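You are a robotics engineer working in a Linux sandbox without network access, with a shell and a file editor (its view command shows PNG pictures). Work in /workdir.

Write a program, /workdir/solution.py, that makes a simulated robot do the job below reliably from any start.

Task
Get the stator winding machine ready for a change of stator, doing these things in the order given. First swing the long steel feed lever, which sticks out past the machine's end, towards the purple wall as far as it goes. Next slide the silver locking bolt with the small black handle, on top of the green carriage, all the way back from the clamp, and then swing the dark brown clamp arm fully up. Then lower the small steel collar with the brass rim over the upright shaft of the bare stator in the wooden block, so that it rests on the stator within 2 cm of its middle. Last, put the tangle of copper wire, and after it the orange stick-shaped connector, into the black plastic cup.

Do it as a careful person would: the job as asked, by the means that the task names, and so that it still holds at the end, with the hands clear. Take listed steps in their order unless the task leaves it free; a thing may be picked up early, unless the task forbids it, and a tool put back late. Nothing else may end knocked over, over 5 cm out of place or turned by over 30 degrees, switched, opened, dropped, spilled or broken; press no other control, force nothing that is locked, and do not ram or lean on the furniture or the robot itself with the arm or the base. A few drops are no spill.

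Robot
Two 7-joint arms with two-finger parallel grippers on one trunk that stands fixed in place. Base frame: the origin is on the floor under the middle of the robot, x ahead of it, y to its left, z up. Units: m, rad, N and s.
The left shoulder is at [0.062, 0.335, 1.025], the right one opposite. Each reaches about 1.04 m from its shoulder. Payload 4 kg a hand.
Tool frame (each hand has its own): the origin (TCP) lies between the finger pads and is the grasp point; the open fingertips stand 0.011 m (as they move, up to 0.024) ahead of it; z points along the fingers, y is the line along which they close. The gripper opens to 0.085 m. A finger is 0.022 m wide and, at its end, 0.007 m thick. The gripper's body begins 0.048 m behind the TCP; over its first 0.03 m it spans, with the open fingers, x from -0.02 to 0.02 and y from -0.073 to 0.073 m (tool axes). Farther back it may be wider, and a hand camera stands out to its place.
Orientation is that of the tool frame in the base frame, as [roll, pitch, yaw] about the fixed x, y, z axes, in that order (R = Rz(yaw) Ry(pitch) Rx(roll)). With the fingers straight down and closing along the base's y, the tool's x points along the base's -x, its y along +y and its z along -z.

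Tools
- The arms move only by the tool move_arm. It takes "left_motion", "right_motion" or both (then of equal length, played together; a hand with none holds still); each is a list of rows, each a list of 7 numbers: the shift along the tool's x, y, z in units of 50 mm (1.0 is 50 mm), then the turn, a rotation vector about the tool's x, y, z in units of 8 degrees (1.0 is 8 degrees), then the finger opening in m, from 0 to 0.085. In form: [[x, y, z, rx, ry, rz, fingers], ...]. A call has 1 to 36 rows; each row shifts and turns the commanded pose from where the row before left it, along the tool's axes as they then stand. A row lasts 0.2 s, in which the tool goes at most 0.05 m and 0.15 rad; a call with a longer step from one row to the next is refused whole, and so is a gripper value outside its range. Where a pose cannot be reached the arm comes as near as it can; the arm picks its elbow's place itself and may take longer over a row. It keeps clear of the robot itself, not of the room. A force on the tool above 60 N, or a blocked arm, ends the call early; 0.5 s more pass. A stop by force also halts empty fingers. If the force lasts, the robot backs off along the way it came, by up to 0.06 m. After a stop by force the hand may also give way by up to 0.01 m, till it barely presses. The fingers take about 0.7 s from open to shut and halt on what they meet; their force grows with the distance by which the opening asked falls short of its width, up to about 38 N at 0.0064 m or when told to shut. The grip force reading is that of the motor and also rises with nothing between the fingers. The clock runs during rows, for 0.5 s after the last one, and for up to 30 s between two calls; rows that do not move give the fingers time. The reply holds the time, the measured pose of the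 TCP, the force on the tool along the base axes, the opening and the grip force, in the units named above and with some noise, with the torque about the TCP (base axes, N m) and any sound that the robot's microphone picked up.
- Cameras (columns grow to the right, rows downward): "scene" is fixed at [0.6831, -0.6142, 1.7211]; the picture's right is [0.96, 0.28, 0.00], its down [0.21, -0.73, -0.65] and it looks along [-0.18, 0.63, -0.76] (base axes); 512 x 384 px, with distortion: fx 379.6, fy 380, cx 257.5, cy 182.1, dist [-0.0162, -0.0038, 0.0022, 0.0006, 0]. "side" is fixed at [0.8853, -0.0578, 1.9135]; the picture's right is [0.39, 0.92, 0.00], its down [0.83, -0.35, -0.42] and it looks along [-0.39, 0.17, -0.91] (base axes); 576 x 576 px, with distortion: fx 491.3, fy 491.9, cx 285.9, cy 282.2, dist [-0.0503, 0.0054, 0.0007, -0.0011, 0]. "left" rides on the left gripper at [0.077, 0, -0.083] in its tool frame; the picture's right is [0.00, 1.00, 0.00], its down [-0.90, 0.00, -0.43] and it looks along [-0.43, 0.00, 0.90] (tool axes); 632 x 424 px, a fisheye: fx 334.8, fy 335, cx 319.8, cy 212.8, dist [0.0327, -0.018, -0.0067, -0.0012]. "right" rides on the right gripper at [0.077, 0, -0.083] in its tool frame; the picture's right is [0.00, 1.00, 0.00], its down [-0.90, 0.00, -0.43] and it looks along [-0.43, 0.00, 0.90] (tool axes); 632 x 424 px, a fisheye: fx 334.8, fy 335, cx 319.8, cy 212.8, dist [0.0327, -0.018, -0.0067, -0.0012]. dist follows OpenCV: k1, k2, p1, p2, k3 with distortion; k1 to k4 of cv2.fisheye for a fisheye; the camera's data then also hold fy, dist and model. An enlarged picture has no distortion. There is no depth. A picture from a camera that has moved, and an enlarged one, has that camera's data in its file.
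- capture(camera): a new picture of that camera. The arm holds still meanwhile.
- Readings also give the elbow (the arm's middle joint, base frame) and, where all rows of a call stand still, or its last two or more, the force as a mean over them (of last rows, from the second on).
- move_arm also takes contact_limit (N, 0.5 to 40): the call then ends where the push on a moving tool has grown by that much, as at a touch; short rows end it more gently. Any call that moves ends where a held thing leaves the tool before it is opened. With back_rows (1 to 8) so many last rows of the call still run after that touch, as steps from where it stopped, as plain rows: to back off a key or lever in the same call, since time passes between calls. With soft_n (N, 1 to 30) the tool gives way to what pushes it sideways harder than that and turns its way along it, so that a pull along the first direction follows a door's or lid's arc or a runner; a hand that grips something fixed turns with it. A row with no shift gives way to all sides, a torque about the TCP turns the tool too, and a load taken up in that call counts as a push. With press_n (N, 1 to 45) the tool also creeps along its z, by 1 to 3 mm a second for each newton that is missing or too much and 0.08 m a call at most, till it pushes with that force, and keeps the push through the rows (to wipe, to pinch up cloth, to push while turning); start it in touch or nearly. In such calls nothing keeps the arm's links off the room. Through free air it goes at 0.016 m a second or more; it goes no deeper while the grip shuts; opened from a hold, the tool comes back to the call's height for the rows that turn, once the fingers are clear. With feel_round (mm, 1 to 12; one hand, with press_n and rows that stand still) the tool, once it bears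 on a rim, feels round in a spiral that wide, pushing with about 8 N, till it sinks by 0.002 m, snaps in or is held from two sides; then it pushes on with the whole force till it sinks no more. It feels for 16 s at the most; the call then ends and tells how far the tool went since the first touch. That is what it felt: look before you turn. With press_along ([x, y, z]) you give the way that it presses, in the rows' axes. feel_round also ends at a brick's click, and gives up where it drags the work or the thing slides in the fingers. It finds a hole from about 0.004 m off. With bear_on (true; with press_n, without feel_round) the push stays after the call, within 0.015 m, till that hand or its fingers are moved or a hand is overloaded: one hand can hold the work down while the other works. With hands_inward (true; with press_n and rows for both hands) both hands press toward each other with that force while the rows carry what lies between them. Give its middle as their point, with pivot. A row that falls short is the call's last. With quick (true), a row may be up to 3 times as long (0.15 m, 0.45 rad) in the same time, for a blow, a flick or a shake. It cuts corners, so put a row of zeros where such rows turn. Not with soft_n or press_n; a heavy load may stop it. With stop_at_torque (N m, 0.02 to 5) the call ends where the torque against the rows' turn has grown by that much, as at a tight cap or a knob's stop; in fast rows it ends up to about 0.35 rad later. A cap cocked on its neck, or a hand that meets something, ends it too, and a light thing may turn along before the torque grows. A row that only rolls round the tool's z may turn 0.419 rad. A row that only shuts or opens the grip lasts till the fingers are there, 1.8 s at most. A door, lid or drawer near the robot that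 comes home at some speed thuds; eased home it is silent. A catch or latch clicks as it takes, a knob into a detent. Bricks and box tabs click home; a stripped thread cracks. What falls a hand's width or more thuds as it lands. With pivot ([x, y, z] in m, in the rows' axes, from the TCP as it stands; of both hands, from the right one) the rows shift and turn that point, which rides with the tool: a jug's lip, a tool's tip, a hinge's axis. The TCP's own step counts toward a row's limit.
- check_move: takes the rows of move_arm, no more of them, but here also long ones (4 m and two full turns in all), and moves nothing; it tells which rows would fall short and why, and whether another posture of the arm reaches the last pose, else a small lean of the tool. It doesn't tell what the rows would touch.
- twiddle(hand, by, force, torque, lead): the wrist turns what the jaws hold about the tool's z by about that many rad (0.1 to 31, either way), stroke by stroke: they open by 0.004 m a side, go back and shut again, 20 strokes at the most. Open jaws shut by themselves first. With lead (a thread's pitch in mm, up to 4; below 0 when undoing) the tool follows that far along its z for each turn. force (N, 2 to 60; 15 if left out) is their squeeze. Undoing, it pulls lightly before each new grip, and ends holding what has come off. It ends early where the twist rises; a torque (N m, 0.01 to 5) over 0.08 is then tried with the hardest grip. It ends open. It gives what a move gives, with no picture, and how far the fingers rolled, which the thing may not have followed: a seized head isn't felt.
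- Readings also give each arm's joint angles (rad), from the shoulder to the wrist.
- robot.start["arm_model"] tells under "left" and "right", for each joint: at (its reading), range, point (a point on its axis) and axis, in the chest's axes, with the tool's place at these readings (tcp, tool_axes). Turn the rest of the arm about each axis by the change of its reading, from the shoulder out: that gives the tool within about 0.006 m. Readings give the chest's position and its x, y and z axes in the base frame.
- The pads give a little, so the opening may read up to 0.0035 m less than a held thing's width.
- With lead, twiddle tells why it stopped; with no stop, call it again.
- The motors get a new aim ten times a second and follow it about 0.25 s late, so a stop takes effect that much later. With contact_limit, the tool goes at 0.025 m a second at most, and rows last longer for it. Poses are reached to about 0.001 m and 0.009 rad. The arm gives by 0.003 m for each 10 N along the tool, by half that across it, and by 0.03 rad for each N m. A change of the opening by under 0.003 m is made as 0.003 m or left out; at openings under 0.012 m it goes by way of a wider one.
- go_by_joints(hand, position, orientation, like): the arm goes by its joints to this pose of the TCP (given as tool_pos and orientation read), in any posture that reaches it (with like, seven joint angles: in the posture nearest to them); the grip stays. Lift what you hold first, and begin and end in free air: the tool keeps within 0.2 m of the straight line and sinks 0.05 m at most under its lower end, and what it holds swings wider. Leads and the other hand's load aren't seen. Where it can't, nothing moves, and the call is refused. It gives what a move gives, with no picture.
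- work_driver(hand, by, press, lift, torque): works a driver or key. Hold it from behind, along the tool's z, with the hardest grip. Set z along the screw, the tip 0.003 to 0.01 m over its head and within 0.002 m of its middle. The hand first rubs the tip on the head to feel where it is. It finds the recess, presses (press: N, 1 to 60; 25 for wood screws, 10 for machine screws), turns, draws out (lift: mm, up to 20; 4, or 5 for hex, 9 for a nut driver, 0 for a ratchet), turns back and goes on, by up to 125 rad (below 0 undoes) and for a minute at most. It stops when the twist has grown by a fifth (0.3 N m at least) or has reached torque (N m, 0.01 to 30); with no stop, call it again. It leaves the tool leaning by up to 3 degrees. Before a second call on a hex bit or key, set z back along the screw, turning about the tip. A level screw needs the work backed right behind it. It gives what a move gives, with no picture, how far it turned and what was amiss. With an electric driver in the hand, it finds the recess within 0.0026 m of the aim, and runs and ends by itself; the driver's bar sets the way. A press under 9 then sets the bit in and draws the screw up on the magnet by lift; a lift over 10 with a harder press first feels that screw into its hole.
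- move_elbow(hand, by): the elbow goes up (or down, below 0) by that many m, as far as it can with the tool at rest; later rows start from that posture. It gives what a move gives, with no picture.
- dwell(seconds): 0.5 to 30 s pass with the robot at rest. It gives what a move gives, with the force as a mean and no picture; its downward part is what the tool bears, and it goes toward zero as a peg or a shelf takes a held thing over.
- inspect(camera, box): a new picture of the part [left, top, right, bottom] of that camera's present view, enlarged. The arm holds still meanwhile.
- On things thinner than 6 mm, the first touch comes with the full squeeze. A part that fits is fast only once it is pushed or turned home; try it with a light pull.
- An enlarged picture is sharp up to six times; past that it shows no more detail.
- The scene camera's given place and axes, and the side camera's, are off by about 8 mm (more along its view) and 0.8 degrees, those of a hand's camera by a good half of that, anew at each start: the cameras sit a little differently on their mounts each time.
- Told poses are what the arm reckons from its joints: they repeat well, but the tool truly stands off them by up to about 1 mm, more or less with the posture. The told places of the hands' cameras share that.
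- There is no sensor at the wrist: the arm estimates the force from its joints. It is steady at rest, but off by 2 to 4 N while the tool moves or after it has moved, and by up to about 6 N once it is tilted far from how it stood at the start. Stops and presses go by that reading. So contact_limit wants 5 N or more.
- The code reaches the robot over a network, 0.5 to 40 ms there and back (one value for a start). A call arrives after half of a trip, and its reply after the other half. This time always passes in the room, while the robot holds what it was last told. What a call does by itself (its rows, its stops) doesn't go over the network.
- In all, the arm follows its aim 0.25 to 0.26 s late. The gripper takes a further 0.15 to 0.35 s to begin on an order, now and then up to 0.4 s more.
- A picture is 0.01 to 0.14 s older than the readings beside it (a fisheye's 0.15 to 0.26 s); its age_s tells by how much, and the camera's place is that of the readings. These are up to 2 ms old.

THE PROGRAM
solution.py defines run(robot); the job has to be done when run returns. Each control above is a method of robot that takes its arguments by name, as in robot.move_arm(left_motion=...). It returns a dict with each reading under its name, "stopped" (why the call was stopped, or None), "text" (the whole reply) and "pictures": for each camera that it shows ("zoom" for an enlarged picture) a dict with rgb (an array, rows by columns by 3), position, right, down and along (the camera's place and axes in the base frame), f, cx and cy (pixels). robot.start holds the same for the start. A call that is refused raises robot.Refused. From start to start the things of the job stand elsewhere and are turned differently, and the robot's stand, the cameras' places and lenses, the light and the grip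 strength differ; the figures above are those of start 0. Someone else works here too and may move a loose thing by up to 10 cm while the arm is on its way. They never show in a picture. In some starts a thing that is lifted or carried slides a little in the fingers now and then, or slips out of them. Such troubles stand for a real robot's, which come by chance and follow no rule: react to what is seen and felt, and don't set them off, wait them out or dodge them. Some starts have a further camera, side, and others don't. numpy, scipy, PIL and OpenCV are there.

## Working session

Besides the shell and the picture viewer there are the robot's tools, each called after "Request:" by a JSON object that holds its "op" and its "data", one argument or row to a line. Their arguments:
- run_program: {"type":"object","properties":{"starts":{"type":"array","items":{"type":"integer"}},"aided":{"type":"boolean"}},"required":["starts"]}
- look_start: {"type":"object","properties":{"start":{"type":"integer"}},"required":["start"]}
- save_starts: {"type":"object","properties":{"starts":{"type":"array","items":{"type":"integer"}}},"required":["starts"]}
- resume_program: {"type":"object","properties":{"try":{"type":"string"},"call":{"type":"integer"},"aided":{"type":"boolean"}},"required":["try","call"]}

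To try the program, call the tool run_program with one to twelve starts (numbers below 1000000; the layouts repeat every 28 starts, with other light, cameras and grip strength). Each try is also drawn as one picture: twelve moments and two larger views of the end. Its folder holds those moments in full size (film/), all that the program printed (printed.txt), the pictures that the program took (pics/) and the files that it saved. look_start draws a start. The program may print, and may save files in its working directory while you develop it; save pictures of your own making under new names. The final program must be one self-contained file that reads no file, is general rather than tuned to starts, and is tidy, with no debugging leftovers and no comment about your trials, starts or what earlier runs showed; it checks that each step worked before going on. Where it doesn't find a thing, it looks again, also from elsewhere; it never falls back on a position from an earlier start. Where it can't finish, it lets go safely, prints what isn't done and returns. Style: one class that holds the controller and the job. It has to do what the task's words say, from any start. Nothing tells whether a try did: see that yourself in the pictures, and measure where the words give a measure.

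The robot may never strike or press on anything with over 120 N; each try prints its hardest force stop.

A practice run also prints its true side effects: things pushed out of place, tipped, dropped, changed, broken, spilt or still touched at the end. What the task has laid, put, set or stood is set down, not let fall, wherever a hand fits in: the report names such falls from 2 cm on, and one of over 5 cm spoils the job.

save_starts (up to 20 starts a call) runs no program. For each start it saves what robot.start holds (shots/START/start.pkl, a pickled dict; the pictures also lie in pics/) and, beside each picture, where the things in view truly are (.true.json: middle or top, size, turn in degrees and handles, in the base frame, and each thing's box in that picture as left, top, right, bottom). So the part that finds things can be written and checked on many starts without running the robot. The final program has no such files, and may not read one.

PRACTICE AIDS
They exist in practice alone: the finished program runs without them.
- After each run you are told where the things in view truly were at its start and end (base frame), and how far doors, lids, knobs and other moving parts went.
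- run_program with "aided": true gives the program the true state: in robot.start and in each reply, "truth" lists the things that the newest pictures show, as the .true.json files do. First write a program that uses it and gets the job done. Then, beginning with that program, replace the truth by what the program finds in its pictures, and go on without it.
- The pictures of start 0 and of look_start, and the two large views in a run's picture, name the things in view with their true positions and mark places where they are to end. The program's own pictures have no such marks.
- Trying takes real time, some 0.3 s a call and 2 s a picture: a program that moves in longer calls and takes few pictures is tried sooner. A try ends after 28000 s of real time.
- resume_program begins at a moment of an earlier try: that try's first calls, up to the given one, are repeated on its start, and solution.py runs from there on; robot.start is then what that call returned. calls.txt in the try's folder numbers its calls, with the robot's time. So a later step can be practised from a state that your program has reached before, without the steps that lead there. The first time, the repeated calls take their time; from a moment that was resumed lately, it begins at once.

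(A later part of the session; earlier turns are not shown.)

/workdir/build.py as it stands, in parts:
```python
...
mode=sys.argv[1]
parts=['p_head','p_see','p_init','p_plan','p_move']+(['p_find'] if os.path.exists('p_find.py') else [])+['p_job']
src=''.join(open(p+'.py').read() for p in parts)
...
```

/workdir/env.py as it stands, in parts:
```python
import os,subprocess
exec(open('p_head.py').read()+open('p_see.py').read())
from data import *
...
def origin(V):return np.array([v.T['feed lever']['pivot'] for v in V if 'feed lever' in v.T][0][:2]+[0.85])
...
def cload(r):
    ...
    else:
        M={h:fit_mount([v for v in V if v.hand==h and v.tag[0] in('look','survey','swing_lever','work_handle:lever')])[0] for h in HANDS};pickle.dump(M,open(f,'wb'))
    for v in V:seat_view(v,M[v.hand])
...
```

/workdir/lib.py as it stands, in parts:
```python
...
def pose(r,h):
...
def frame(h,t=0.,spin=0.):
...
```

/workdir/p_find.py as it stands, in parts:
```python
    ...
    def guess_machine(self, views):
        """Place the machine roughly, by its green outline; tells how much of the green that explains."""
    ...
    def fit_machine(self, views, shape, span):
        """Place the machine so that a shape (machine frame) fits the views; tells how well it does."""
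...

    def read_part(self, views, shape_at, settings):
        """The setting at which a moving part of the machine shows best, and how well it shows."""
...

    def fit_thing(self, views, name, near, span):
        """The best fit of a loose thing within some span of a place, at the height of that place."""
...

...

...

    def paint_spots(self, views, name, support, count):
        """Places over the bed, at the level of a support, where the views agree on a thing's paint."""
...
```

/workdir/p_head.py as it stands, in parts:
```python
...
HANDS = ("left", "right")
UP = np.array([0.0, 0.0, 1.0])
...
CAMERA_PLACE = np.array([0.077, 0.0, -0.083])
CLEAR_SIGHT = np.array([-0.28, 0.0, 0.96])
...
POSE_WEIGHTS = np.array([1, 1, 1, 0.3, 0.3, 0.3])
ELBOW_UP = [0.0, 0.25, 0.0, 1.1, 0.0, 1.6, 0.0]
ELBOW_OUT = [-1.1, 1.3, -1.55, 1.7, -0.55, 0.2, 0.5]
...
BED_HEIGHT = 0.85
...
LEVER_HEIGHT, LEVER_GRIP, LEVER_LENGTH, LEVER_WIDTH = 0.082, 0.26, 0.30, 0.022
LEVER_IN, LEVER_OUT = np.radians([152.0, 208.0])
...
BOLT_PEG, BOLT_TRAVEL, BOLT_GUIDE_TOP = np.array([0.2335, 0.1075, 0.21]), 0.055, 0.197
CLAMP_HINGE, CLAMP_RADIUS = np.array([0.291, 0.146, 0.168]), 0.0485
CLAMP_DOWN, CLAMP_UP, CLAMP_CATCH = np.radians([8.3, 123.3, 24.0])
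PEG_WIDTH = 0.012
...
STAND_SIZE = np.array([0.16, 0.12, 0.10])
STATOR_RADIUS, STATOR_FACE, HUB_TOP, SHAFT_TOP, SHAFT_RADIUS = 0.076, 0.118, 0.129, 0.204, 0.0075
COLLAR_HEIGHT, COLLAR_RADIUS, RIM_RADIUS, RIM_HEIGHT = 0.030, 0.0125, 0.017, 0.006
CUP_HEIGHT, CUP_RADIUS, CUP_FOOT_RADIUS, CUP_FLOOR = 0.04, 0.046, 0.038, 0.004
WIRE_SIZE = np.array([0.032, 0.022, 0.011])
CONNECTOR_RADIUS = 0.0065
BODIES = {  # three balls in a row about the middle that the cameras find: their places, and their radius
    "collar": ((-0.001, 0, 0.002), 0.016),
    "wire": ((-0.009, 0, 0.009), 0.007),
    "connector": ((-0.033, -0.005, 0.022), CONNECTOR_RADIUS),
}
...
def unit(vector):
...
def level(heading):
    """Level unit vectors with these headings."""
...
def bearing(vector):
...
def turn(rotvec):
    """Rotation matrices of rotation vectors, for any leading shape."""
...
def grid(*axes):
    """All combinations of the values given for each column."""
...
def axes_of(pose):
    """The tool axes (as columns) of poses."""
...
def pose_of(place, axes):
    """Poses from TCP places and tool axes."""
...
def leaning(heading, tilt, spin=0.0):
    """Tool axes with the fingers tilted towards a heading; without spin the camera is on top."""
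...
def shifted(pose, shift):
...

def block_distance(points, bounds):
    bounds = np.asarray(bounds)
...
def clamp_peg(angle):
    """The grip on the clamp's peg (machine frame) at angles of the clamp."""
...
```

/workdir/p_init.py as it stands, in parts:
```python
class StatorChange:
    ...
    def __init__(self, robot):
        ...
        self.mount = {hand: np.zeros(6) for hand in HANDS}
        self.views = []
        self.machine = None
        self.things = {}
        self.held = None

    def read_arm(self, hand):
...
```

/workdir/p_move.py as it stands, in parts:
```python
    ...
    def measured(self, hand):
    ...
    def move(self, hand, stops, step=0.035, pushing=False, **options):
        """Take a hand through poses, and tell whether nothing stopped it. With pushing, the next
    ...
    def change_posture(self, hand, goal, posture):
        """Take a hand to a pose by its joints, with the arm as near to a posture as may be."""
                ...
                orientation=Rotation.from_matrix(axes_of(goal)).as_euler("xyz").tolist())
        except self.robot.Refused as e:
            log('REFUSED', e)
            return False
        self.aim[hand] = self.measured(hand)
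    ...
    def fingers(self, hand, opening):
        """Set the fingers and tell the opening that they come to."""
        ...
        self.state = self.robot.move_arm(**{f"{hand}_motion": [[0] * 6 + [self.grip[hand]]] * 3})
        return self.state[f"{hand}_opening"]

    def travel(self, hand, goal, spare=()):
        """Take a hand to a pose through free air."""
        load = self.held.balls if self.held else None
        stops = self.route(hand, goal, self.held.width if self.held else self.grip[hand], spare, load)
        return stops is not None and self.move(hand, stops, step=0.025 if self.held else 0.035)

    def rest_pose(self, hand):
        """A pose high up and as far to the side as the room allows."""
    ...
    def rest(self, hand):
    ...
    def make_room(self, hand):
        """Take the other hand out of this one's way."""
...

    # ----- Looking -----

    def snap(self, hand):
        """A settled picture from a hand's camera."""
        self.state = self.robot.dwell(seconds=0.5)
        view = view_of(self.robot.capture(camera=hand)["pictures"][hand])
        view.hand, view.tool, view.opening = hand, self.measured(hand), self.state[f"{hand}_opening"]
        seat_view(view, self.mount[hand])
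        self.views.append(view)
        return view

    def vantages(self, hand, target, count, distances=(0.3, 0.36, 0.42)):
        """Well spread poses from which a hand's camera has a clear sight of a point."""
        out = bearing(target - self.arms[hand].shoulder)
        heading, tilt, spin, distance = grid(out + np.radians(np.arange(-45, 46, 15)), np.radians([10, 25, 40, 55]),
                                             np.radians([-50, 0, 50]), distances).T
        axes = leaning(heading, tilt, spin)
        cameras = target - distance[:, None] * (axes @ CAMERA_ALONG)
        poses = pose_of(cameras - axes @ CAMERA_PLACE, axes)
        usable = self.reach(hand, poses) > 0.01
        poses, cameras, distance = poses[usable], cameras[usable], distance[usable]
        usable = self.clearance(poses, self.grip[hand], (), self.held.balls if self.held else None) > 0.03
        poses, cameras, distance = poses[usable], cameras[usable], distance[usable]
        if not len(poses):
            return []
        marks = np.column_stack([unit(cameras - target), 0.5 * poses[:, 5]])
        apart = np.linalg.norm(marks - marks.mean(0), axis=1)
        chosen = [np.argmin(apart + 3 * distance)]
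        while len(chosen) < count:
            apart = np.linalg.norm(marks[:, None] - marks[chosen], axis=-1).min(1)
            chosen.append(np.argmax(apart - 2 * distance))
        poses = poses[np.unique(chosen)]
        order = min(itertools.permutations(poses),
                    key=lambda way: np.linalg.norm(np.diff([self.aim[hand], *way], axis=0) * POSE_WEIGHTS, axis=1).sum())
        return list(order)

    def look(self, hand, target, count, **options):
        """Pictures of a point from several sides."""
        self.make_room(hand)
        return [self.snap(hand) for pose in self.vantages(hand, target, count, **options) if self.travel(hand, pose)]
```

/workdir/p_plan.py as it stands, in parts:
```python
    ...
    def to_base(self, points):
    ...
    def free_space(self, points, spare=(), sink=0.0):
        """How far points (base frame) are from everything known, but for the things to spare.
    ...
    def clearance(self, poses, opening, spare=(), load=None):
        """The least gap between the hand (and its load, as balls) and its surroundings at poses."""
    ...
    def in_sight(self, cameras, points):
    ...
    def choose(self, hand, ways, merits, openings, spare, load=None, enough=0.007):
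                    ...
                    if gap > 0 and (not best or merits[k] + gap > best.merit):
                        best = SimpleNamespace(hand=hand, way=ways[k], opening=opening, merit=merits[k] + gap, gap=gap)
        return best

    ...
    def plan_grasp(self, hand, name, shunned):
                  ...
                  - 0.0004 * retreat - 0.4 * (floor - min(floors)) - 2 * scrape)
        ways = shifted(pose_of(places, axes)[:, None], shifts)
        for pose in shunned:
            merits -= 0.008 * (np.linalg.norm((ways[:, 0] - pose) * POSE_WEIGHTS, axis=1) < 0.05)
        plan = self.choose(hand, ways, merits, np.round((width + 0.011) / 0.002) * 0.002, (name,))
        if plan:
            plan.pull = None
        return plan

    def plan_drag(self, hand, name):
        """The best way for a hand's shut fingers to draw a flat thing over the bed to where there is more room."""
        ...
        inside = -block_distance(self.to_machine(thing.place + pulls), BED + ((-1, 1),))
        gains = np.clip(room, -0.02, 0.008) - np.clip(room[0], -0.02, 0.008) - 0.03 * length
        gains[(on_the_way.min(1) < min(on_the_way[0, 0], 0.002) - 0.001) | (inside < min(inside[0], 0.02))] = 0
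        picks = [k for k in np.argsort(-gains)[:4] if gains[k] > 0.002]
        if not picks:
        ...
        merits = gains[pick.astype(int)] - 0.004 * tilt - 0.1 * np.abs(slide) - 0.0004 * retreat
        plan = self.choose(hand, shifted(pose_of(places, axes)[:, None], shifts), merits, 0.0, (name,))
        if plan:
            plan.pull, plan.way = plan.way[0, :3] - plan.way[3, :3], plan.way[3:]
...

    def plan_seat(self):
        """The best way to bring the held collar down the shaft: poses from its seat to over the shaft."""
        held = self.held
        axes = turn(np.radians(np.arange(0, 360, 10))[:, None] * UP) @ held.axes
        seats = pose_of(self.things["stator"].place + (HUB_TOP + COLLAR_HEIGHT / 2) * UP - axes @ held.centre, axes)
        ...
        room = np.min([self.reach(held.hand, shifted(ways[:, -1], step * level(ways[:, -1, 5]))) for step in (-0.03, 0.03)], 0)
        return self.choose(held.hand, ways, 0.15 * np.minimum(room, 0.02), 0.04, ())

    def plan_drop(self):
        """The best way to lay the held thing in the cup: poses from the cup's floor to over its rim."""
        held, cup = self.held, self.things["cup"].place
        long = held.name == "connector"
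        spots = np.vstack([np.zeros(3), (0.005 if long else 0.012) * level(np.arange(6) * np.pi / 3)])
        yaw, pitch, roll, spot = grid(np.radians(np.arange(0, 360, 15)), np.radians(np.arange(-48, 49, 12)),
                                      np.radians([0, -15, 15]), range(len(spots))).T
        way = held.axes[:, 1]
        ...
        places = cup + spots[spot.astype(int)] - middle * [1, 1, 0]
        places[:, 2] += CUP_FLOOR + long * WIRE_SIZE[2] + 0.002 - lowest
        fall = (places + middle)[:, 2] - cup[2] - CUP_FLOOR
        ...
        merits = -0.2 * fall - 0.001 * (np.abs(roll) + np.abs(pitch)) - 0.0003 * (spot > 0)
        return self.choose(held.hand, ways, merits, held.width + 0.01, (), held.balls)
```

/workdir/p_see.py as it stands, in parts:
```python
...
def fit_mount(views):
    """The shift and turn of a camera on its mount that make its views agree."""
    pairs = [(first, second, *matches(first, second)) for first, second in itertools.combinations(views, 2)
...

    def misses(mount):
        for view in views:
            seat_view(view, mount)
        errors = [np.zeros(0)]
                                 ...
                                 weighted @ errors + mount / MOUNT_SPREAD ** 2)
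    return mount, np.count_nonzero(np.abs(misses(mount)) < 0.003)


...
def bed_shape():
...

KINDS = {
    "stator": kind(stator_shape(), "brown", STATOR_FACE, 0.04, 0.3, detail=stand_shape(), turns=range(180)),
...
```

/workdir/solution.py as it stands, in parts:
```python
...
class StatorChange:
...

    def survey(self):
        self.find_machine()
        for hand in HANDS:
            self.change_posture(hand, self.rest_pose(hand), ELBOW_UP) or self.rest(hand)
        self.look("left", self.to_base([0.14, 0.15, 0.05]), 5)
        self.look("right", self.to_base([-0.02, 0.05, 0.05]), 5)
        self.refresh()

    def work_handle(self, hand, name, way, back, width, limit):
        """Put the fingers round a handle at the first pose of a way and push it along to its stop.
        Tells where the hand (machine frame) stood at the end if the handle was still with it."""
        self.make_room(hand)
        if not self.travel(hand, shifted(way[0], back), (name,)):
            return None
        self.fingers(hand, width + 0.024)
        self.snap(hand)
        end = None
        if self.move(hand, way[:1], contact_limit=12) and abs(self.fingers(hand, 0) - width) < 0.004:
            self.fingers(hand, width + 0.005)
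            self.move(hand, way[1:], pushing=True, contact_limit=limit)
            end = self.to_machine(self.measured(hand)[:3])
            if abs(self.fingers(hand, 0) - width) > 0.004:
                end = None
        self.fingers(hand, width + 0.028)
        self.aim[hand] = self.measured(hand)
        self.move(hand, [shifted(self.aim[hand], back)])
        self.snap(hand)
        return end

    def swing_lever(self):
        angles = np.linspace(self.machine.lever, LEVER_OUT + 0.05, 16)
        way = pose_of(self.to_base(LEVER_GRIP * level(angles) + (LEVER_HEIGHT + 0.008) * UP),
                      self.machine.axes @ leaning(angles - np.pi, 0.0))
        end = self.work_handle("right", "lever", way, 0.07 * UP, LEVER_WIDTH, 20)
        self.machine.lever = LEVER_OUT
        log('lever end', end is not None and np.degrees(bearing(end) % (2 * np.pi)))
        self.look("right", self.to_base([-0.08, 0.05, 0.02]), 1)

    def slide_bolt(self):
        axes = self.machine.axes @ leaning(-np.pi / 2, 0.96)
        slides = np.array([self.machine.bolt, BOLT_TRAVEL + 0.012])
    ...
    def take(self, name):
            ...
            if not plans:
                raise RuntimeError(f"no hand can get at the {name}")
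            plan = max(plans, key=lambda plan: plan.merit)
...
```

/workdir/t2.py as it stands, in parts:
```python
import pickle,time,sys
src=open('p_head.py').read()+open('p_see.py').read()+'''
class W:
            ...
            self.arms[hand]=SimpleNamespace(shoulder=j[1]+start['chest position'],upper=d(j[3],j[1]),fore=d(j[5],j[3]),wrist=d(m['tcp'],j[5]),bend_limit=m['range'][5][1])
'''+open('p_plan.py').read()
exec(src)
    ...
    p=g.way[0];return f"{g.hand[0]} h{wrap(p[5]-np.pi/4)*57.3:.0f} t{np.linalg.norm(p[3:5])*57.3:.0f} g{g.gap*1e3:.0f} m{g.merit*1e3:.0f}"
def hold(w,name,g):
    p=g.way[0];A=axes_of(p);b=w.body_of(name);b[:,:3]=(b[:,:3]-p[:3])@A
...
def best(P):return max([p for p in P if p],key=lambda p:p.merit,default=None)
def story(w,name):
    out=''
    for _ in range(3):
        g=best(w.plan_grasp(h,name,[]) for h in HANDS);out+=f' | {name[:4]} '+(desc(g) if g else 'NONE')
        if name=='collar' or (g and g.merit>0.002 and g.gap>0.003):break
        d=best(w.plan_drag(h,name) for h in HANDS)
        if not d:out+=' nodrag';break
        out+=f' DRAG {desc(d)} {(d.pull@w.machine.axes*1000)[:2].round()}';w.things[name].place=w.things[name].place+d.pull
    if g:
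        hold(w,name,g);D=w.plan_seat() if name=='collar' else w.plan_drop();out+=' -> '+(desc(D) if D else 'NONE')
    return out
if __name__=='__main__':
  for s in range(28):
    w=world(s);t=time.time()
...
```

```bash
cd /workdir && python3 - <<'E'
s=open('p_plan.py').read()
s=s.replace('''    def plan_seat(self):
        """The best way to bring the held collar down the shaft: poses from its seat to over the shaft."""
        held = self.held
''','''    def hold_on(self, name, hand, pose, width):
        """How a thing lies in a hand that grips it at a pose: its middle and its balls in the tool frame."""
        axes, balls = axes_of(pose), self.body_of(name)
        balls[:, :3] = (balls[:, :3] - pose[:3]) @ axes * [1, 0, 1]
        return SimpleNamespace(name=name, hand=hand, width=width, axes=axes, balls=balls,
                               centre=(self.things[name].place - pose[:3]) @ axes * [1, 0, 1])

    def plan_take(self, name, shunned):
        """The best grip of either hand that also serves to deliver the thing; or a drag, if that grip is cramped."""
        grips = [plan for plan in (self.plan_grasp(hand, name, shunned) for hand in HANDS) if plan]
        deliver = self.plan_seat if name == "collar" else self.plan_drop
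        for plan in grips:
            delivery = deliver(self.hold_on(name, plan.hand, plan.way[0], plan.opening - 0.011))
            plan.merit += min(delivery.merit - 0.007, 0) if delivery else -0.03
        plans = grips
        if name != "collar" and not any(plan.gap > 0.003 and plan.merit > 0 for plan in grips):
            plans = [plan for plan in (self.plan_drag(hand, name, shunned) for hand in HANDS) if plan] or grips
        return max(plans, key=lambda plan: plan.merit, default=None)

    def plan_seat(self, held):
        """The best way to bring the held collar down the shaft: poses from its seat to over the shaft."""
''')
s=s.replace('''0.15 * np.minimum(room, 0.02), 0.04, ())''','''0.15 * np.minimum(room, 0.02), 0.04, (held.name,))''')
s=s.replace('''    def plan_drop(self):''','''    def plan_drop(self, held):''').replace('''        held, cup = self.held, self.things["cup"].place
        long = held.name == "connector"
''','''        cup, long = self.things["cup"].place, held.name == "connector"
''')
s=s.replace('''        yaw, pitch, roll, spot = grid(np.radians(np.arange(0, 360, 15)), np.radians(np.arange(-48, 49, 12)),
                                      np.radians([0, -15, 15]), range(len(spots))).T''','''        yaw, pitch, roll, spot, over = grid(np.radians(np.arange(0, 360, 15)), np.radians(np.arange(-48, 49, 12)),
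                                            np.radians([0, -15, 15]), range(len(spots)), (0.002, 0.02)).T''')
s=s.replace("long * WIRE_SIZE[2] + 0.002 - lowest","long * WIRE_SIZE[2] + over - lowest").replace("held.width + 0.01, (), held.balls)","held.width + 0.01, (held.name,), held.balls)")
s=s.replace("def plan_drag(self, hand, name):","def plan_drag(self, hand, name, shunned):")
s=s.replace('''        plan = self.choose(hand, shifted(pose_of(places, axes)[:, None], shifts), merits, 0.0, (name,))
''','''        ways = shifted(pose_of(places, axes)[:, None], shifts)
        plan = self.choose(hand, ways, merits - 0.008 * repeats(ways[:, 3], shunned), 0.0, (name,))
''')
s=s.replace('''        for pose in shunned:
            merits -= 0.008 * (np.linalg.norm((ways[:, 0] - pose) * POSE_WEIGHTS, axis=1) < 0.05)
        plan = self.choose(hand, ways, merits, np.round((width + 0.011) / 0.002) * 0.002, (name,))
        if plan:
            plan.pull = None
        return plan
''','''        return self.choose(hand, ways, merits - 0.008 * repeats(ways[:, 0], shunned),
                           np.round((width + 0.011) / 0.002) * 0.002, (name,))
''')
s=s.replace("merit=merits[k] + gap, gap=gap)","merit=merits[k] + gap,\n                                               gap=gap, pull=None)")
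open('p_plan.py','w').write(s)
s=open('p_head.py').read()
s=s.replace('''def block_distance(''','''def repeats(poses, others):
    """How many of some other poses each pose comes close to."""
    return sum(np.linalg.norm((poses - other) * POSE_WEIGHTS, axis=1) < 0.05 for other in others)


def block_distance(''')
open('p_head.py','w').write(s)
s=open('t2.py').read()
i=s.index('def hold');j=s.index("if __name__")
s=s[:i]+'''def story(w,name):
    out=''
    for _ in range(3):
        g=w.plan_take(name,[])
        if not g:return out+f' | {name[:4]} NONE'
        if g.pull is None:break
        out+=f' | DRAG {desc(g)} {(g.pull@w.machine.axes*1000)[:2].round()}';w.things[name].place=w.things[name].place+g.pull
    H=w.hold_on(name,g.hand,g.way[0],g.opening-0.011);del w.things[name];D=w.plan_seat(H) if name=='collar' else w.plan_drop(H)
    return out+f' | {name[:4]} {desc(g)} -> '+(desc(D) if D else 'NONE')
'''+s[j:].replace("range(28)","(2,5,6,9,10,11,13,14,15,16,18,22,23,27)")
open('t2.py','w').write(s)
E
python3 t2.py
```

```text
2  | coll l h-70 t30 g7 m7 -> l h-80 t30 g7 m14  | DRAG l h-90 t0 g7 m22 [-20.  -0.] | wire l h-90 t15 g7 m10 -> l h-105 t15 g7 m9  | conn r h0 t20 g7 m2 -> r h-12 t25 g4 m3 6.2s
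5  | coll l h-70 t30 g7 m7 -> l h-70 t30 g7 m14  | DRAG l h-30 t15 g7 m20 [-12.   3.] | wire l h-90 t10 g7 m10 -> l h-30 t10 g7 m9  | conn r h0 t20 g7 m1 -> r h3 t25 g7 m1 5.6s
6  | coll l h-70 t30 g7 m7 -> l h-80 t30 g7 m14  | DRAG r h5 t30 g7 m29 [-10.   6.] | wire l h-85 t15 g7 m6 -> l h-55 t3 g7 m9  | conn l h-8 t45 g7 m3 -> l h-98 t33 g7 m5 7.4s
9  | coll l h-70 t30 g7 m7 -> l h-70 t30 g7 m14  | DRAG l h-45 t0 g7 m23 [-19.   5.] | wire l h-90 t10 g7 m10 -> l h-30 t10 g7 m9  | conn l h-8 t30 g7 m5 -> l h-98 t30 g7 m6 6.4s
10  | coll l h-119 t25 g7 m9 -> l h-69 t25 g7 m14  | DRAG l h-30 t15 g7 m22 [-19.   5.] | wire l h-90 t10 g7 m10 -> l h-30 t10 g7 m9  | conn r h0 t20 g7 m0 -> r h3 t25 g7 m1 6.5s
11  | coll l h-70 t30 g7 m7 -> l h-90 t30 g7 m14  | DRAG l h30 t15 g7 m20 [-20.  -0.] | wire l h-90 t15 g7 m9 -> l h-30 t15 g7 m9  | conn r h0 t20 g7 m5 -> r h0 t8 g7 m5 6.9s
13  | coll l h-121 t35 g6 m10 -> l h-61 t35 g7 m14  | DRAG l h-45 t0 g7 m23 [-19.   5.] | wire l h-90 t10 g7 m10 -> l h-30 t10 g7 m9  | conn l h-8 t45 g7 m4 -> l h-98 t33 g7 m5 8.3s
14  | coll l h-70 t30 g7 m7 -> l h-40 t30 g7 m13  | DRAG l h-45 t0 g7 m17 [-12.   3.] | wire l h-90 t10 g7 m10 -> l h-30 t10 g7 m9  | conn l h0 t20 g7 m4 -> l h-75 t8 g7 m5 8.8s
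15  | coll l h-70 t30 g7 m7 -> l h-100 t30 g7 m14  | wire l h-12 t5 g7 m4 -> l h-42 t5 g7 m9  | conn l h0 t20 g7 m4 -> l h-75 t8 g7 m5 5.7s
16  | coll l h-129 t25 g6 m8 -> l h-69 t25 g7 m14  | wire l h-17 t5 g6 m5 -> l h-47 t5 g7 m9  | conn l h-8 t45 g7 m4 -> l h-98 t33 g7 m5 5.2s
18  | coll l h-70 t30 g7 m7 -> l h-70 t30 g7 m14  | DRAG r h30 t15 g4 m20 [-45.   0.] | wire l h-170 t15 g7 m3 -> l h-50 t3 g7 m9  | conn r h0 t20 g7 m5 -> r h0 t8 g7 m5 7.7s
22  | coll l h-70 t30 g7 m7 -> l h-80 t30 g7 m14  | DRAG l h-105 t0 g6 m22 [-20.  -0.] | wire l h-90 t15 g7 m10 -> l h-30 t15 g7 m9  | conn l h-8 t45 g7 m3 -> l h-98 t33 g7 m5 8.3s
23  | coll l h-70 t30 g7 m7 -> l h-80 t30 g7 m14  | DRAG l h-45 t0 g7 m18 [-12.   3.] | wire l h-90 t10 g7 m10 -> l h-30 t10 g7 m9  | conn r h0 t20 g7 m4 -> r h19 t16 g7 m4 7.3s
27  | coll l h-70 t30 g7 m7 -> l h-70 t30 g7 m14  | wire l h-156 t10 g5 m8 -> l h-36 t10 g7 m9  | conn l h-8 t45 g7 m4 -> l h-98 t33 g7 m5 5.6s
```

```bash
cd /workdir && python3 - <<'E'
s=open('p_plan.py').read()
s=s.replace("gains = np.clip(room, -0.02, 0.008) - np.clip(room[0], -0.02, 0.008) - 0.03 * length","gains = np.minimum(room, 0.008) - 0.06 * length")
s=s.replace("(inside < min(inside[0], 0.02))] = 0","(inside < min(inside[0], 0.02))] = -1")
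s=s.replace("if gains[k] > 0.002]","if gains[k] > max(gains[0] + 0.001, -0.015)]")
open('p_plan.py','w').write(s)

s=open('p_move.py').read()
s=s.replace('''        except self.robot.Refused as e:
            log('REFUSED', e)
''','''        except self.robot.Refused:
''')
s=s.replace('''        load = self.held.balls if self.held else None
        stops = self.route(hand, goal, self.held.width if self.held else self.grip[hand], spare, load)
        return stops is not None and self.move(hand, stops, step=0.025 if self.held else 0.035)
''','''        opening, load = self.bulk(hand)
        stops = self.route(hand, goal, opening, spare, load)
        return stops is not None and self.move(hand, stops, step=0.035 if load is None else 0.025)
''')
s=s.replace('''    def travel(''','''    def bulk(self, hand):
        """A hand's opening, and its load as balls."""
        return (self.held.width, self.held.balls) if self.held and self.held.hand == hand else (self.grip[hand], None)

    def travel(''')
i=s.index('    # ----- Looking')
s=s[:i]+'''    # ----- Looking -----

    def view_in(self, reply, hand):
        view = view_of(reply["pictures"][hand], self.measured(hand), self.state[f"{hand}_opening"])
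        seat_view(view, self.mount[hand])
        return view

    def snap(self, hand):
        """A settled picture from a hand's camera."""
        self.state = self.robot.dwell(seconds=0.5)
        return self.view_in(self.robot.capture(camera=hand), hand)

    def vantages(self, hand, target, count, distances, spread):
        """Well spread poses from which a hand's camera has a clear sight of a point or, with a spread,
        of all the places that far around it."""
        out = bearing(target - self.arms[hand].shoulder)
        swing, tilts = (75, (10, 30, 50, 65, 80)) if spread else (45, (10, 25, 40, 55))
        heading, tilt, spin, distance = grid(out + np.radians(np.arange(-swing, swing + 1, 15)), np.radians(tilts),
                                             np.radians([-50, 0, 50]), distances).T
        axes = leaning(heading, tilt, spin)
        poses = pose_of(target - distance[:, None] * (axes @ CLEAR_SIGHT) - axes @ CAMERA_PLACE, axes)
        poses = poses[self.reach(hand, poses) > 0.01]
        poses = poses[self.clearance(poses, self.grip[hand]) > 0.03]
        if not len(poses):
            return []
        cameras = poses[:, :3] + axes_of(poses) @ CAMERA_PLACE
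        places = target + spread * grid(np.linspace(-1, 1, 7), np.linspace(-1, 1, 7), (0,)) if spread else target[None]
        sights = self.in_sight(cameras, places)
        marks = np.column_stack([unit(cameras - target), 0.5 * poses[:, 5]])
        cost = 2 * np.linalg.norm(cameras - target, axis=1)
        liking, wanted, chosen = -np.linalg.norm(marks - marks.mean(0), axis=1), np.ones(len(places)), []
        while len(chosen) < count:
            news = sights @ wanted
            chosen.append(np.argmax(liking - cost + 2 * news / (news.max() + 1e-9)))
            wanted[sights[chosen[-1]]] *= 0.3
            liking = np.linalg.norm(marks[:, None] - marks[chosen], axis=-1).min(1)
        return min(itertools.permutations(poses[np.unique(chosen)]),
                   key=lambda way: np.linalg.norm(np.diff([self.aim[hand], *way], axis=0) * POSE_WEIGHTS, axis=1).sum())

    def look(self, hand, target, count, distances=(0.3, 0.36, 0.42), spread=0.0):
        """Pictures of a point from several sides."""
        self.make_room(hand)
        poses = self.vantages(hand, target, count, distances, spread)
        return [self.snap(hand) for pose in poses if self.travel(hand, pose)] or [self.snap(hand)]
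'''
open('p_move.py','w').write(s)
s=open('p_init.py').read()
s=s.replace('''        self.views = []
        self.machine = None
''','''        self.machine = SimpleNamespace(origin=None, axes=None, lever=LEVER_IN, bolt=0.0, clamp=CLAMP_DOWN)
''')
open('p_init.py','w').write(s)
s=open('p_see.py').read()
s+='''
# The machine's moving parts: the hand that works each, where to look, its outline, its settings and its far stop.
PARTS = {
    "lever": SimpleNamespace(hand="right", spot=(-0.05, 0.02, 0.1), shape_at=lever_shape,
                             settings=np.radians(np.arange(140, 216, 0.5)), stop=LEVER_OUT, slack=0.03),
    "bolt": SimpleNamespace(hand="left", spot=(0.25, 0.12, 0.2), shape_at=bolt_shape,
                            settings=np.arange(-0.003, 0.06, 0.001), stop=BOLT_TRAVEL, slack=0.004),
    "clamp": SimpleNamespace(hand="left", spot=(0.28, 0.13, 0.21), shape_at=clamp_shape,
                             settings=np.radians(np.arange(4, 131, 1.5)), stop=CLAMP_UP, slack=0.11),
}
'''
open('p_see.py','w').write(s)

s=open('p_find.py').read()
i=s.index('    def read_part');j=s.index('    def fit_thing')
s=s[:i]+'''    def survey(self):
        """Find the machine, calibrate the hand cameras on it, and find what lies on it."""
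        views = [self.view_in(self.state, hand) for hand in HANDS]
        for heading in (0.0, 0.7, -0.7):
            if self.guess_machine(views) > 0.35:
                break
            for hand in HANDS:
                self.move(hand, [pose_of(self.arms[hand].shoulder + [0.35, 0, 0.3], leaning(heading, 0.6))])
                views.append(self.snap(hand))
        for hand in HANDS:
            self.change_posture(hand, self.rest_pose(hand), ELBOW_UP) or self.rest(hand)
        seen = {hand: [] for hand in HANDS}
        for distances in ((0.3, 0.36, 0.42), (0.45, 0.5), (0.26, 0.3)):
            for hand, spot in zip(HANDS, ((0.14, 0.16, 0.04), (-0.02, 0.07, 0.1))):
                seen[hand] += self.look(hand, self.to_base(spot), 5, distances)
                self.mount[hand] = fit_mount(seen[hand])
            views = seen["left"] + seen["right"]
            if self.fit_machine(views, bed_shape() + lever_shape(self.machine.lever), 3) > 0.36:
                break
            self.guess_machine(views)
        else:
            raise RuntimeError("the machine can't be made out")
        self.machine.lever = self.read_part(views, "lever")[0]
        for name in KINDS:
            self.find(views, name, (0.0,))
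        for name in ("stator", "cup"):
            self.whereabouts(name)

    def read_part(self, views, name):
        """The setting at which a moving part of the machine shows best, and how well it shows."""
        part = PARTS[name]
        scores = [showing(views, part.shape_at(setting), self.machine.origin[None], self.machine.axes[None], 3).mean()
                  for setting in part.settings]
        return part.settings[np.argmax(scores)], max(scores)

    def look_at_part(self, name):
        """Look how a moving part of the machine stands, and return the pictures."""
        part, views = PARTS[name], []
        for distances in ((0.22, 0.26), (0.3, 0.34), (0.18, 0.2)):
            views += self.look(part.hand, self.to_base(part.spot), 2, distances)
            setting, quality = self.read_part(views, name)
            if quality > 0.27:
                break
        setattr(self.machine, name, setting)
        return views

'''+s[j:]+'''
    def find(self, views, name, supports):
        """Find a loose thing anywhere over the bed, at the level of one of some supports; tells whether it did."""
        known = KINDS[name]
        for support in supports:
            spots = self.paint_spots(views, name, support, 3 if name == "stator" else 8)
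            fits = [self.fit_thing(views, name, spot, 0.8 * known.size) for spot in spots]
            fits = [fit for fit in fits if fit.quality > known.enough and self.could_lie(name, fit.place)]
            if fits:
                self.things[name] = max(fits, key=lambda fit: fit.quality)
                return True
        return False

    def could_lie(self, name, place):
        """Whether something would bear a loose thing at a place, and nothing else be there."""
        if name in ("stator", "cup"):
            return True
        others = [thing.place for other, thing in self.things.items() if other != name and other in BODIES]
        return self.in_cup(place) or (-0.003 < self.free_space(place, (name,)) < KINDS[name].middle + 0.008
                                      and all(np.linalg.norm(place - other) > 0.024 for other in others))

    def in_cup(self, place):
        cup = self.things["cup"].place
        return np.linalg.norm((place - cup)[:2]) < CUP_FOOT_RADIUS and place[2] < cup[2] + CUP_HEIGHT

    def whereabouts(self, name):
        """A loose thing's place and heading; if they aren't known it is looked for, first where it last was."""
        spots = [self.to_base(spot) for spot in ((0.17, 0.17, 0.02), (-0.03, 0.09, 0.02), (0.2, -0.03, 0.02))]
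        if name in self.lost_at:
            spots.insert(0, self.lost_at[name] * [1, 1, 0] + (BED_HEIGHT + 0.012) * UP)
        for spot, hand in itertools.product(spots, HANDS):
            if name not in self.things:
                self.find(self.look(hand, spot, 4, (0.25, 0.32), spread=0.09), name, SUPPORTS if name in BODIES else (0.0,))
        if name not in self.things:
            raise RuntimeError(f"the {name} can't be found")
        return self.things[name]

    def forget(self, name):
        self.lost_at[name] = self.things.pop(name).place

    def confirm(self, view, name):
        """Bring a loose thing's place up to date from one picture, or forget it if it isn't there."""
        fit = self.fit_thing([view], name, self.things[name].place, 0.012)
        if fit.quality < 0.85 * KINDS[name].enough:
            self.forget(name)
            return False
        if name == "connector" and np.cos(fit.heading - self.things[name].heading) < 0:
            fit.heading += np.pi
        self.things[name] = fit
        return True

    def fit_rings(self, views, shape, near, steps):
        """The place near another at which a small round shape fits views best, and how well it does."""
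        def score(options, reach):
            return showing(views, shape, options, np.tile(np.eye(3), (len(options), 1, 1)), reach).mean(0)

        options = near + grid(*[range(-4, 5)] * 2, (0,)) * 0.0015
        best = climb(score, options[np.argmax(score(options, 5))], steps, (3, 2, 1.2, 1.2))
        return best, score(best[None], 2)[0]
'''
open('p_find.py','w').write(s)
s=open('p_see.py').read()
s=s.replace("    return mount, np.count_nonzero(np.abs(misses(mount)) < 0.003)\n","    misses(mount)\n    return mount\n").replace('''    """The shift and turn of a camera on its mount that make its views agree."""''','''    """Seat a camera's views with the shift and turn on its mount that make them agree, and return those."""''')
a=s.index('KINDS = {');b=s.index('}',a)
K=s[a:b];w=K.index('    "wire"');c=K.index('    "connector"')
s=s[:a]+K[:w]+K[c:]+K[w:c]+s[b:]
open('p_see.py','w').write(s)
s=open('p_init.py').read()
s=s.replace("        self.things = {}\n","        self.things = {}\n        self.lost_at = {}\n")
open('p_init.py','w').write(s)
s=open('p_head.py').read()
s=s.replace("BODIES = {","SUPPORTS = (0.0, CUP_FLOOR + 0.004, 0.024, 0.068, 0.087, STAND_SIZE[2], STATOR_FACE + 0.003)\nBODIES = {")
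open('p_head.py','w').write(s)
E
sed -i "s/in('look','survey','swing_lever','work_handle:lever')\])\[0\]/in('look','survey','swing_lever','work_handle:lever')])/" env.py
cat > p_job.py <<'E'

    # ----- The machine's handles -----

    def operate(self, name, work):
        """Work a moving part of the machine until it is seen at its far stop."""
        part = PARTS[name]
        for attempt in range(6):
            work(attempt)
            self.look_at_part(name)
            if getattr(self.machine, name) > part.stop - part.slack:
                setattr(self.machine, name, part.stop)
                return
        raise RuntimeError(f"the {name} doesn't go to its stop")

    def straddle(self, hand, name, pose, back, width):
        """Put the fingers round a handle, coming from some way back; tells whether they feel it."""
        self.make_room(hand)
        if not self.travel(hand, shifted(pose, back), (name,)):
            return False
        self.fingers(hand, width + 0.024)
        return self.move(hand, [pose], contact_limit=12) and abs(self.fingers(hand, 0) - width) < 0.004

    def leave(self, hand, opening, back):
        """Open the fingers and draw the hand back."""
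        self.fingers(hand, opening)
        self.aim[hand] = self.measured(hand)
        self.move(hand, [shifted(self.aim[hand], back)])

    def push_handle(self, hand, name, way, back, width, limit):
        """Push a handle, which lies loosely between the fingers, along a way to its stop."""
        if self.straddle(hand, name, way[0], back, width):
            self.fingers(hand, width + 0.005)
            self.move(hand, way[1:], pushing=True, contact_limit=limit)
            setattr(self.machine, name, PARTS[name].stop)
        self.leave(hand, width + 0.028, back)

    def swing_lever(self, attempt):
        angles = np.linspace(self.machine.lever, LEVER_OUT + 0.05, 16)
        way = pose_of(self.to_base(LEVER_GRIP * level(angles) + (LEVER_HEIGHT + 0.008) * UP),
                      self.machine.axes @ leaning(angles - np.pi, 0.0))
        self.push_handle("right", "lever", way, 0.07 * UP, LEVER_WIDTH, min(20 + 6 * attempt, 38))

    def slide_bolt(self, attempt):
        views = self.look_at_part("bolt")
        self.fit_machine(views, bed_shape() + lever_shape(self.machine.lever) + bolt_shape(self.machine.bolt)
                         + clamp_shape(self.machine.clamp), 0)
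        axes = self.machine.axes @ leaning(-np.pi / 2, 0.96)
        slides = np.array([self.machine.bolt, BOLT_TRAVEL + 0.012])
        way = pose_of(self.to_base(BOLT_PEG + [0, 0.011, 0.013] - slides[:, None] * [1, 0, 0]), axes)
        self.push_handle("left", "bolt", way, -0.055 * axes[:, 2], 0.01, min(20 + 6 * attempt, 38))

    def raise_clamp(self, attempt):
        """Swing the clamp up by its peg. Its catch can be too stiff for the stretched arm: then a short flick frees it."""
        caught = self.machine.clamp < CLAMP_DOWN + 0.15
        angles = np.linspace(CLAMP_DOWN if caught else self.machine.clamp, CLAMP_UP + 0.18, 24)
        rolls = np.maximum(angles - CLAMP_CATCH, CLAMP_DOWN) - np.pi / 2
        axes = self.machine.axes @ turn(rolls[:, None] * [0, -1, 0]) @ leaning(-np.pi / 2, np.pi / 2)
        bulge = 1 + np.interp(angles - CLAMP_DOWN, (0, CLAMP_CATCH, 2 * CLAMP_CATCH), (0, 0.06, 0))
        way = pose_of(self.to_base(CLAMP_HINGE + bulge[:, None] * (clamp_peg(angles) - CLAMP_HINGE)), axes)
        aloof, back = self.to_base([0.22, 0.33, 0.33]), 0.06 * self.machine.axes[:, 1]
        self.travel("left", pose_of(aloof, self.machine.axes @ leaning(-np.pi / 2, 0.96)))
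        self.change_posture("left", pose_of(aloof, axes[0]), ELBOW_OUT)
        if caught and attempt:
            if self.straddle("left", "clamp", way[0], back, PEG_WIDTH):
                self.fingers("left", 0.036)
                low, high = (pose_of(way[0, :3] + self.machine.axes @ [-0.15 * rise, 0, rise],
                                     self.machine.axes @ turn([0, -CLAMP_DOWN, 0])
                                     @ leaning(-np.pi / 2, np.pi / 2 + 1.5 * rise, -np.pi / 2))
                             for rise in (-0.01, min(0.05 + 0.01 * attempt, 0.08)))
                self.move("left", [low])
                self.move("left", [high], step=0.12, quick=True)
            self.leave("left", 0.04, back)
        else:
            self.push_handle("left", "clamp", way, back, PEG_WIDTH, 38)
        self.move("left", [pose_of(aloof, axes_of(self.aim["left"]))])
        self.change_posture("left", self.rest_pose("left"), ELBOW_UP)

    # ----- The loose things -----

    def approach(self, name, plan):
        """Bring a hand along a plan's way to a thing, watching that the thing stays there. Returns the way as
        set right by the pictures, or None if the thing has moved or the hand was stopped."""
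        hand, planned = plan.hand, self.things[name].place
        self.make_room(hand)
        self.fingers(hand, max(plan.opening, 0.03))
        if not self.travel(hand, plan.way[-1], (name,)):
            self.shunned.append(plan.way[0])
            return None
        for stage in (4, 2):
            there = self.confirm(self.snap(hand), name)
            way = shifted(plan.way, self.things[name].place - planned) if there else plan.way
            if (not there or np.linalg.norm(way[0] - plan.way[0]) > 0.004
                    or self.clearance(way, plan.opening, (name,)).min() < min(plan.gap, 0.003) - 0.001):
                self.move(hand, plan.way[stage:])
                return None
            if self.grip[hand] != plan.opening:
                self.fingers(hand, plan.opening)
            last = way[0] if plan.pull is None else shifted(way[0], -0.006 * UP)
            arrived = self.move(hand, way[3:1:-1] if stage == 4 else [way[1], last],
                                contact_limit=10 if plan.pull is None else 6)
            if not arrived and np.linalg.norm(self.aim[hand][:3] - way[0, :3]) > (0.003 if plan.pull is None else 0.006):
                self.shunned.append(way[0])
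                self.move(hand, way[stage:])
                return None
        return way

    def take(self, name):
        """Try once to take a thing, or to draw it to where it can be taken; tells whether it is in the hand."""
        plan = self.plan_take(name, self.shunned)
        if not plan:
            raise RuntimeError(f"no hand can get at the {name}")
        hand, way = plan.hand, self.approach(name, plan)
        if way is None:
            return False
        if plan.pull is not None:
            self.move(hand, [shifted(self.aim[hand], plan.pull)], step=0.004)
            self.move(hand, [shifted(self.aim[hand], 0.01 * UP)])
            self.things[name].place = self.things[name].place + plan.pull
            self.travel(hand, way[-1], (name,))
            return False
        width = self.fingers(hand, 0)
        if not 0.7 * (plan.opening - 0.011) - 0.002 < width < plan.opening - 0.003:
            self.shunned.append(way[0])
            self.fingers(hand, plan.opening)
            self.move(hand, way[1:])
            return False
        self.held = self.hold_on(name, hand, self.measured(hand), width)
        self.held.way = way
        self.forget(name)
        self.move(hand, way[1:], step=0.015)
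        return self.holding()

    def holding(self):
        """Whether the thing is still in the hand; if it isn't, the hand opens and the thing counts as lost there."""
        hand = self.held.hand
        self.state = self.robot.dwell(seconds=0.5)
        if self.state[f"{hand}_opening"] > 0.5 * self.held.width:
            return True
        self.lost_at[self.held.name], self.held = self.measured(hand)[:3], None
        self.fingers(hand, 0.05)
        return False

    def let_go(self, opening, way):
        """Open the hand that holds a thing, note the thing as lying there, and go along a way."""
        held, pose = self.held, self.measured(self.held.hand)
        self.fingers(held.hand, opening)
        self.held = None
        self.things[held.name] = SimpleNamespace(place=pose[:3] + axes_of(pose) @ held.centre, heading=pose[5])
        self.move(held.hand, way)

    def put_back(self):
        """Set the held thing down where it was taken."""
        held = self.held
        if self.travel(held.hand, held.way[-1]):
            self.move(held.hand, held.way[-2::-1], contact_limit=8)
            self.let_go(held.width + 0.011, held.way[1:])
            self.forget(held.name)

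    def sight_shaft(self, over):
        """From both sides of a pose over the shaft, measure the shaft's top and the collar in the hand.
        Returns the pose that sets the collar on the shaft's top, or None if that isn't seen."""
        held, views = self.held, []
        for step in (-0.03, 0.03):
            if not self.travel(held.hand, shifted(over, step * level(over[5]))):
                return None
            views.append(self.snap(held.hand))
        top, quality = self.fit_rings(views, shaft_shape(), self.things["stator"].place + SHAFT_TOP * UP, [0.001] * 3)
        if quality < 0.35:
            self.forget("stator")
            return None
        offsets = [self.fit_rings([view], collar_shape("brown"), view.tool[:3] + axes_of(view.tool) @ held.centre,
                                  [0.001, 0.001, 0])[0] - view.tool[:3] for view in views]
        return np.append(top + COLLAR_HEIGHT / 2 * UP - np.mean(offsets, 0), views[0].tool[3:])

    def thread_collar(self, onto):
        """Tap the collar on the shaft's top, at the likeliest places first, until it passes over it."""
        hand = self.held.hand
        spots = grid(*[np.arange(-0.004, 0.0041, 0.0002)] * 2, (0,))
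        fits = np.linalg.norm(spots[:, None] - spots, axis=-1) < 0.00045
        chance = (1 + (spots ** 2).sum(1) / 0.001 ** 2) ** -2
        for _ in range(60):
            aim = shifted(onto, spots[np.argmax(fits @ chance)])
            self.move(hand, [shifted(aim, 0.004 * UP)] * 2)
            self.move(hand, [shifted(aim, -0.016 * UP)], step=0.003, contact_limit=7)
            miss = self.measured(hand)[:3] - onto[:3]
            if self.state[f"{hand}_opening"] < 0.5 * self.held.width or miss[2] < -0.011:
                return self.holding()
            chance[np.linalg.norm((spots - miss)[:, :2], axis=1) < 0.00045] *= 0.15
            self.move(hand, [shifted(self.aim[hand], (0.004 - miss[2]) * UP)])
        return False

    def seat_collar(self):
        """Try once to bring the held collar down the shaft; tells whether it was left resting there."""
        hand, depth = self.held.hand, SHAFT_TOP - HUB_TOP
        plan = self.plan_seat(self.held)
        onto = self.sight_shaft(plan.way[-1]) if plan else None
        if not self.holding() or onto is None:
            return False
        self.move(hand, [shifted(onto, 0.02 * UP)])
        if self.thread_collar(onto):
            for limit in (8, 14, 20):
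                self.move(hand, [shifted(self.aim[hand], (onto[2] - depth - 0.008 - self.aim[hand][2]) * UP)],
                          contact_limit=limit)
                if self.aim[hand][2] < onto[2] - depth + 0.012:
                    self.let_go(0.045, [shifted(self.aim[hand], (depth + 0.02) * UP)])
                    return True
        self.move(hand, [shifted(self.aim[hand], (onto[2] + 0.02 - self.aim[hand][2]) * UP)], step=0.015)
        return False

    def collar_is_on(self):
        """Whether the collar is seen round the foot of the shaft."""
        seat = self.things["stator"].place + (HUB_TOP + COLLAR_HEIGHT / 2) * UP
        views = self.look("left", seat + 0.01 * UP, 2, (0.2, 0.24))
        place, quality = self.fit_rings(views, collar_shape("brown"), seat, [0.001] * 3)
        return quality > 0.15 and np.linalg.norm(place - seat) < 0.008

    def fit_collar(self):
        self.shunned = []
        for _ in range(14):
            self.whereabouts("stator")
            self.whereabouts("collar")
            if not self.take("collar"):
                continue
            self.seat_collar()
            if self.held:
                self.put_back()
            elif self.collar_is_on():
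                return
            self.things.pop("collar", None)
        raise RuntimeError("the collar doesn't go onto the shaft")

    def lay_in_cup(self):
        """Try once to lay the held thing in the cup, and look where it then is."""
        hand, name = self.held.hand, self.held.name
        for _ in range(4):
            cup = self.whereabouts("cup").place
            plan = self.plan_drop(self.held)
            arrived = plan and self.travel(hand, plan.way[-1])
            if not self.holding():
                return
            if arrived and self.confirm(self.snap(hand), "cup") and np.linalg.norm(self.things["cup"].place - cup) < 0.003:
                way = shifted(plan.way, self.things["cup"].place - cup)
                self.move(hand, way[-2::-1], contact_limit=8)
                if not self.holding():
                    self.move(hand, way[1:])
                    return
                if self.aim[hand][2] < way[0, 2] + 0.015:
                    self.let_go(plan.opening, way[1:])
                    self.forget(name)
                    self.find(self.look(hand, cup + 0.015 * UP, 2, (0.2, 0.24)), name, SUPPORTS[1:3])
                    return
                self.move(hand, way[-1:])
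        self.put_back()

    def put_in_cup(self, name):
        self.shunned = []
        for _ in range(14):
            self.whereabouts("cup")
            if self.in_cup(self.whereabouts(name).place):
                return
            if self.take(name):
                self.lay_in_cup()
        raise RuntimeError(f"the {name} doesn't get into the cup")

    # ----- The job -----

    def run(self):
        steps = [("find the machine", self.survey),
                 ("swing the feed lever", lambda: self.operate("lever", self.swing_lever)),
                 ("slide the locking bolt back", lambda: self.operate("bolt", self.slide_bolt)),
                 ("swing the clamp arm up", lambda: self.operate("clamp", self.raise_clamp)),
                 ("lower the collar onto the stator", self.fit_collar),
                 ("put the wire in the cup", lambda: self.put_in_cup("wire")),
                 ("put the connector in the cup", lambda: self.put_in_cup("connector"))]
        try:
            while steps:
                steps[0][1]()
                del steps[0]
        except (RuntimeError, self.robot.Refused) as trouble:
            print(f"Stopped: {trouble}. Not done: {'; '.join(words for words, _ in steps)}.")
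            if self.held:
                self.put_back()
        for hand in HANDS:
            self.rest(hand)
E
sed -i 's/        self.lost_at = {}/        self.lost_at = {}\n        self.shunned = []/' p_init.py
cat > p_dev.py <<'E'


import pickle, traceback, time, sys
import builtins
LOG = open('log.txt', 'w')
def log(*a): builtins.print(*a, file=LOG, flush=True)
def print(*a): log(*a); builtins.print(*a)
np.set_printoptions(suppress=True, precision=4, linewidth=200)
KEY = {'stator': 'wooden stator stand', 'cup': 'fan canopy', 'collar': 'shaft spacer collar', 'wire': 'copper wire wad', 'connector': 'orange lead connector'}


class Spy:
    def __init__(s, robot):
        s._r = robot; s.start = robot.start; s.Refused = robot.Refused; s.truth = {}; s.last = None; s.n = 0
        s.note(robot.start.get('truth'))
    def note(s, t):
        if isinstance(t, dict): t = t.get('things')
        s.last = t
        for x in t or []: s.truth[x['name']] = x
    def __getattr__(s, name):
        def call(**kw):
            try: r = getattr(s._r, name)(**kw)
            except s.Refused as e: log('REFUSED', name, e); raise
            s.n += 1
            if name == 'capture': s.note(r.get('truth'))
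            if name in ('move_arm', 'go_by_joints'):
                h = kw.get('hand') or ('left' if 'left_motion' in kw else 'right')
                odd = [k for k in r if ' ' in k and 'joint' not in k and 'chest' not in k and 'mean force' not in k and 'stop' not in k]
                log(f"  [{s.n}] t{r['time_s']:.0f} {h[0]} n{len(kw.get(h + '_motion', []))} {r[h + '_tool_pos']} F{r[h + '_ft_force']} o{r[h + '_opening']} g{r[h + '_gripper_force']} q{np.round(r[h + '_joint angles'], 1).tolist()}",
                      str(r['stopped'] or '')[:75], r.get('heard') or '', odd or '')
            elif r.get('heard'): log(f"  [{s.n}] {name}", r.get('heard'))
            return r
        return call


def brief(x):
    if isinstance(x, SimpleNamespace):
        if hasattr(x, 'merit'): return f"<{x.hand} {np.round(x.way[0], 3).tolist()} o{x.opening:.3f} gap{x.gap * 1e3:.1f} m{x.merit * 1e3:.1f} pull{x.pull}>"
        if hasattr(x, 'quality'): return f"<{x.place} h{np.degrees(x.heading):.0f} q{x.quality:.2f}>"
    if isinstance(x, tuple): return ' '.join(map(brief, x))
    if isinstance(x, float): return f'{x:.4f}'
    if isinstance(x, np.ndarray) and x.ndim > 1: return 'ok'
    return str(x)


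class Dev(StatorChange):
    views = []
    def snap(self, hand):
        v = super().snap(hand); self.views.append(v)
        f = sys._getframe(1); tags = []
        while f and len(tags) < 4:
            if f.f_code.co_name[0] != '<' and f.f_code.co_name != 'traced': tags.append(f.f_code.co_name + (':' + f.f_locals['name'] if isinstance(f.f_locals.get('name'), str) else ''))
            f = f.f_back
        v.hand = hand; v.tag = tags; v.truth = self.robot.last; v.call = self.robot.n; v.held = self.held.name if self.held else None
        log(f"  [{self.robot.n}] snap {len(self.views) - 1} {hand} {tags[:3]}")
        return v
    def told(self, name):
        t = self.robot.truth.get(KEY.get(name)) or self.robot.truth.get({'lever': 'feed lever', 'bolt': 'clamp locking bolt', 'clamp': 'shaft clamp'}.get(name))
        if not t: return ''
        if name not in KEY: return f"TRUE {t['now']}"
        e = f" err{((self.things[name].place - t['centre']) * 1000).round(1)}" if name in self.things else ''
        return f"TRUE {t['centre']} yaw{t['yaw']} tilt{t['tilt']}{e}"
    def dump(self):
        pickle.dump(dict(views=[{k: x for k, x in vars(v).items() if k not in ('rgb', 'features', 'tints')} for v in self.views], mount=self.mount, machine=vars(self.machine),
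                         start={k: x for k, x in self.robot.start.items() if k != 'pictures'}), open('meta.pkl', 'wb'))


def trace(fn):
    def traced(self, *a, **kw):
        r = getattr(StatorChange, fn)(self, *a, **kw)
        name = next((x for x in a if isinstance(x, str) and x not in HANDS), '')
        if fn == 'fit_thing' and len(a[0]) > 1: return r
        log('*', fn, name, brief(r), brief(self.things.get(name, '')) if fn == 'find' else '', self.told(name) if fn in ('find', 'confirm', 'read_part') else '',
            (self.machine.origin, np.degrees(bearing(self.machine.axes[:, 0])).round(2)) if 'machine' in fn else '')
        return r
    setattr(Dev, fn, traced)
for fn in 'guess_machine fit_machine read_part find confirm fit_thing fit_rings plan_take approach take holding sight_shaft thread_collar seat_collar collar_is_on put_back straddle'.split(): trace(fn)


def run(robot):
    job = Dev(Spy(robot))
    t = time.process_time()
    try:
        job.run()
    except Exception:
        print(traceback.format_exc())
    log('cpu', time.process_time() - t)
    job.dump()
E
python3 build.py dev
```

```text
(no output)
```

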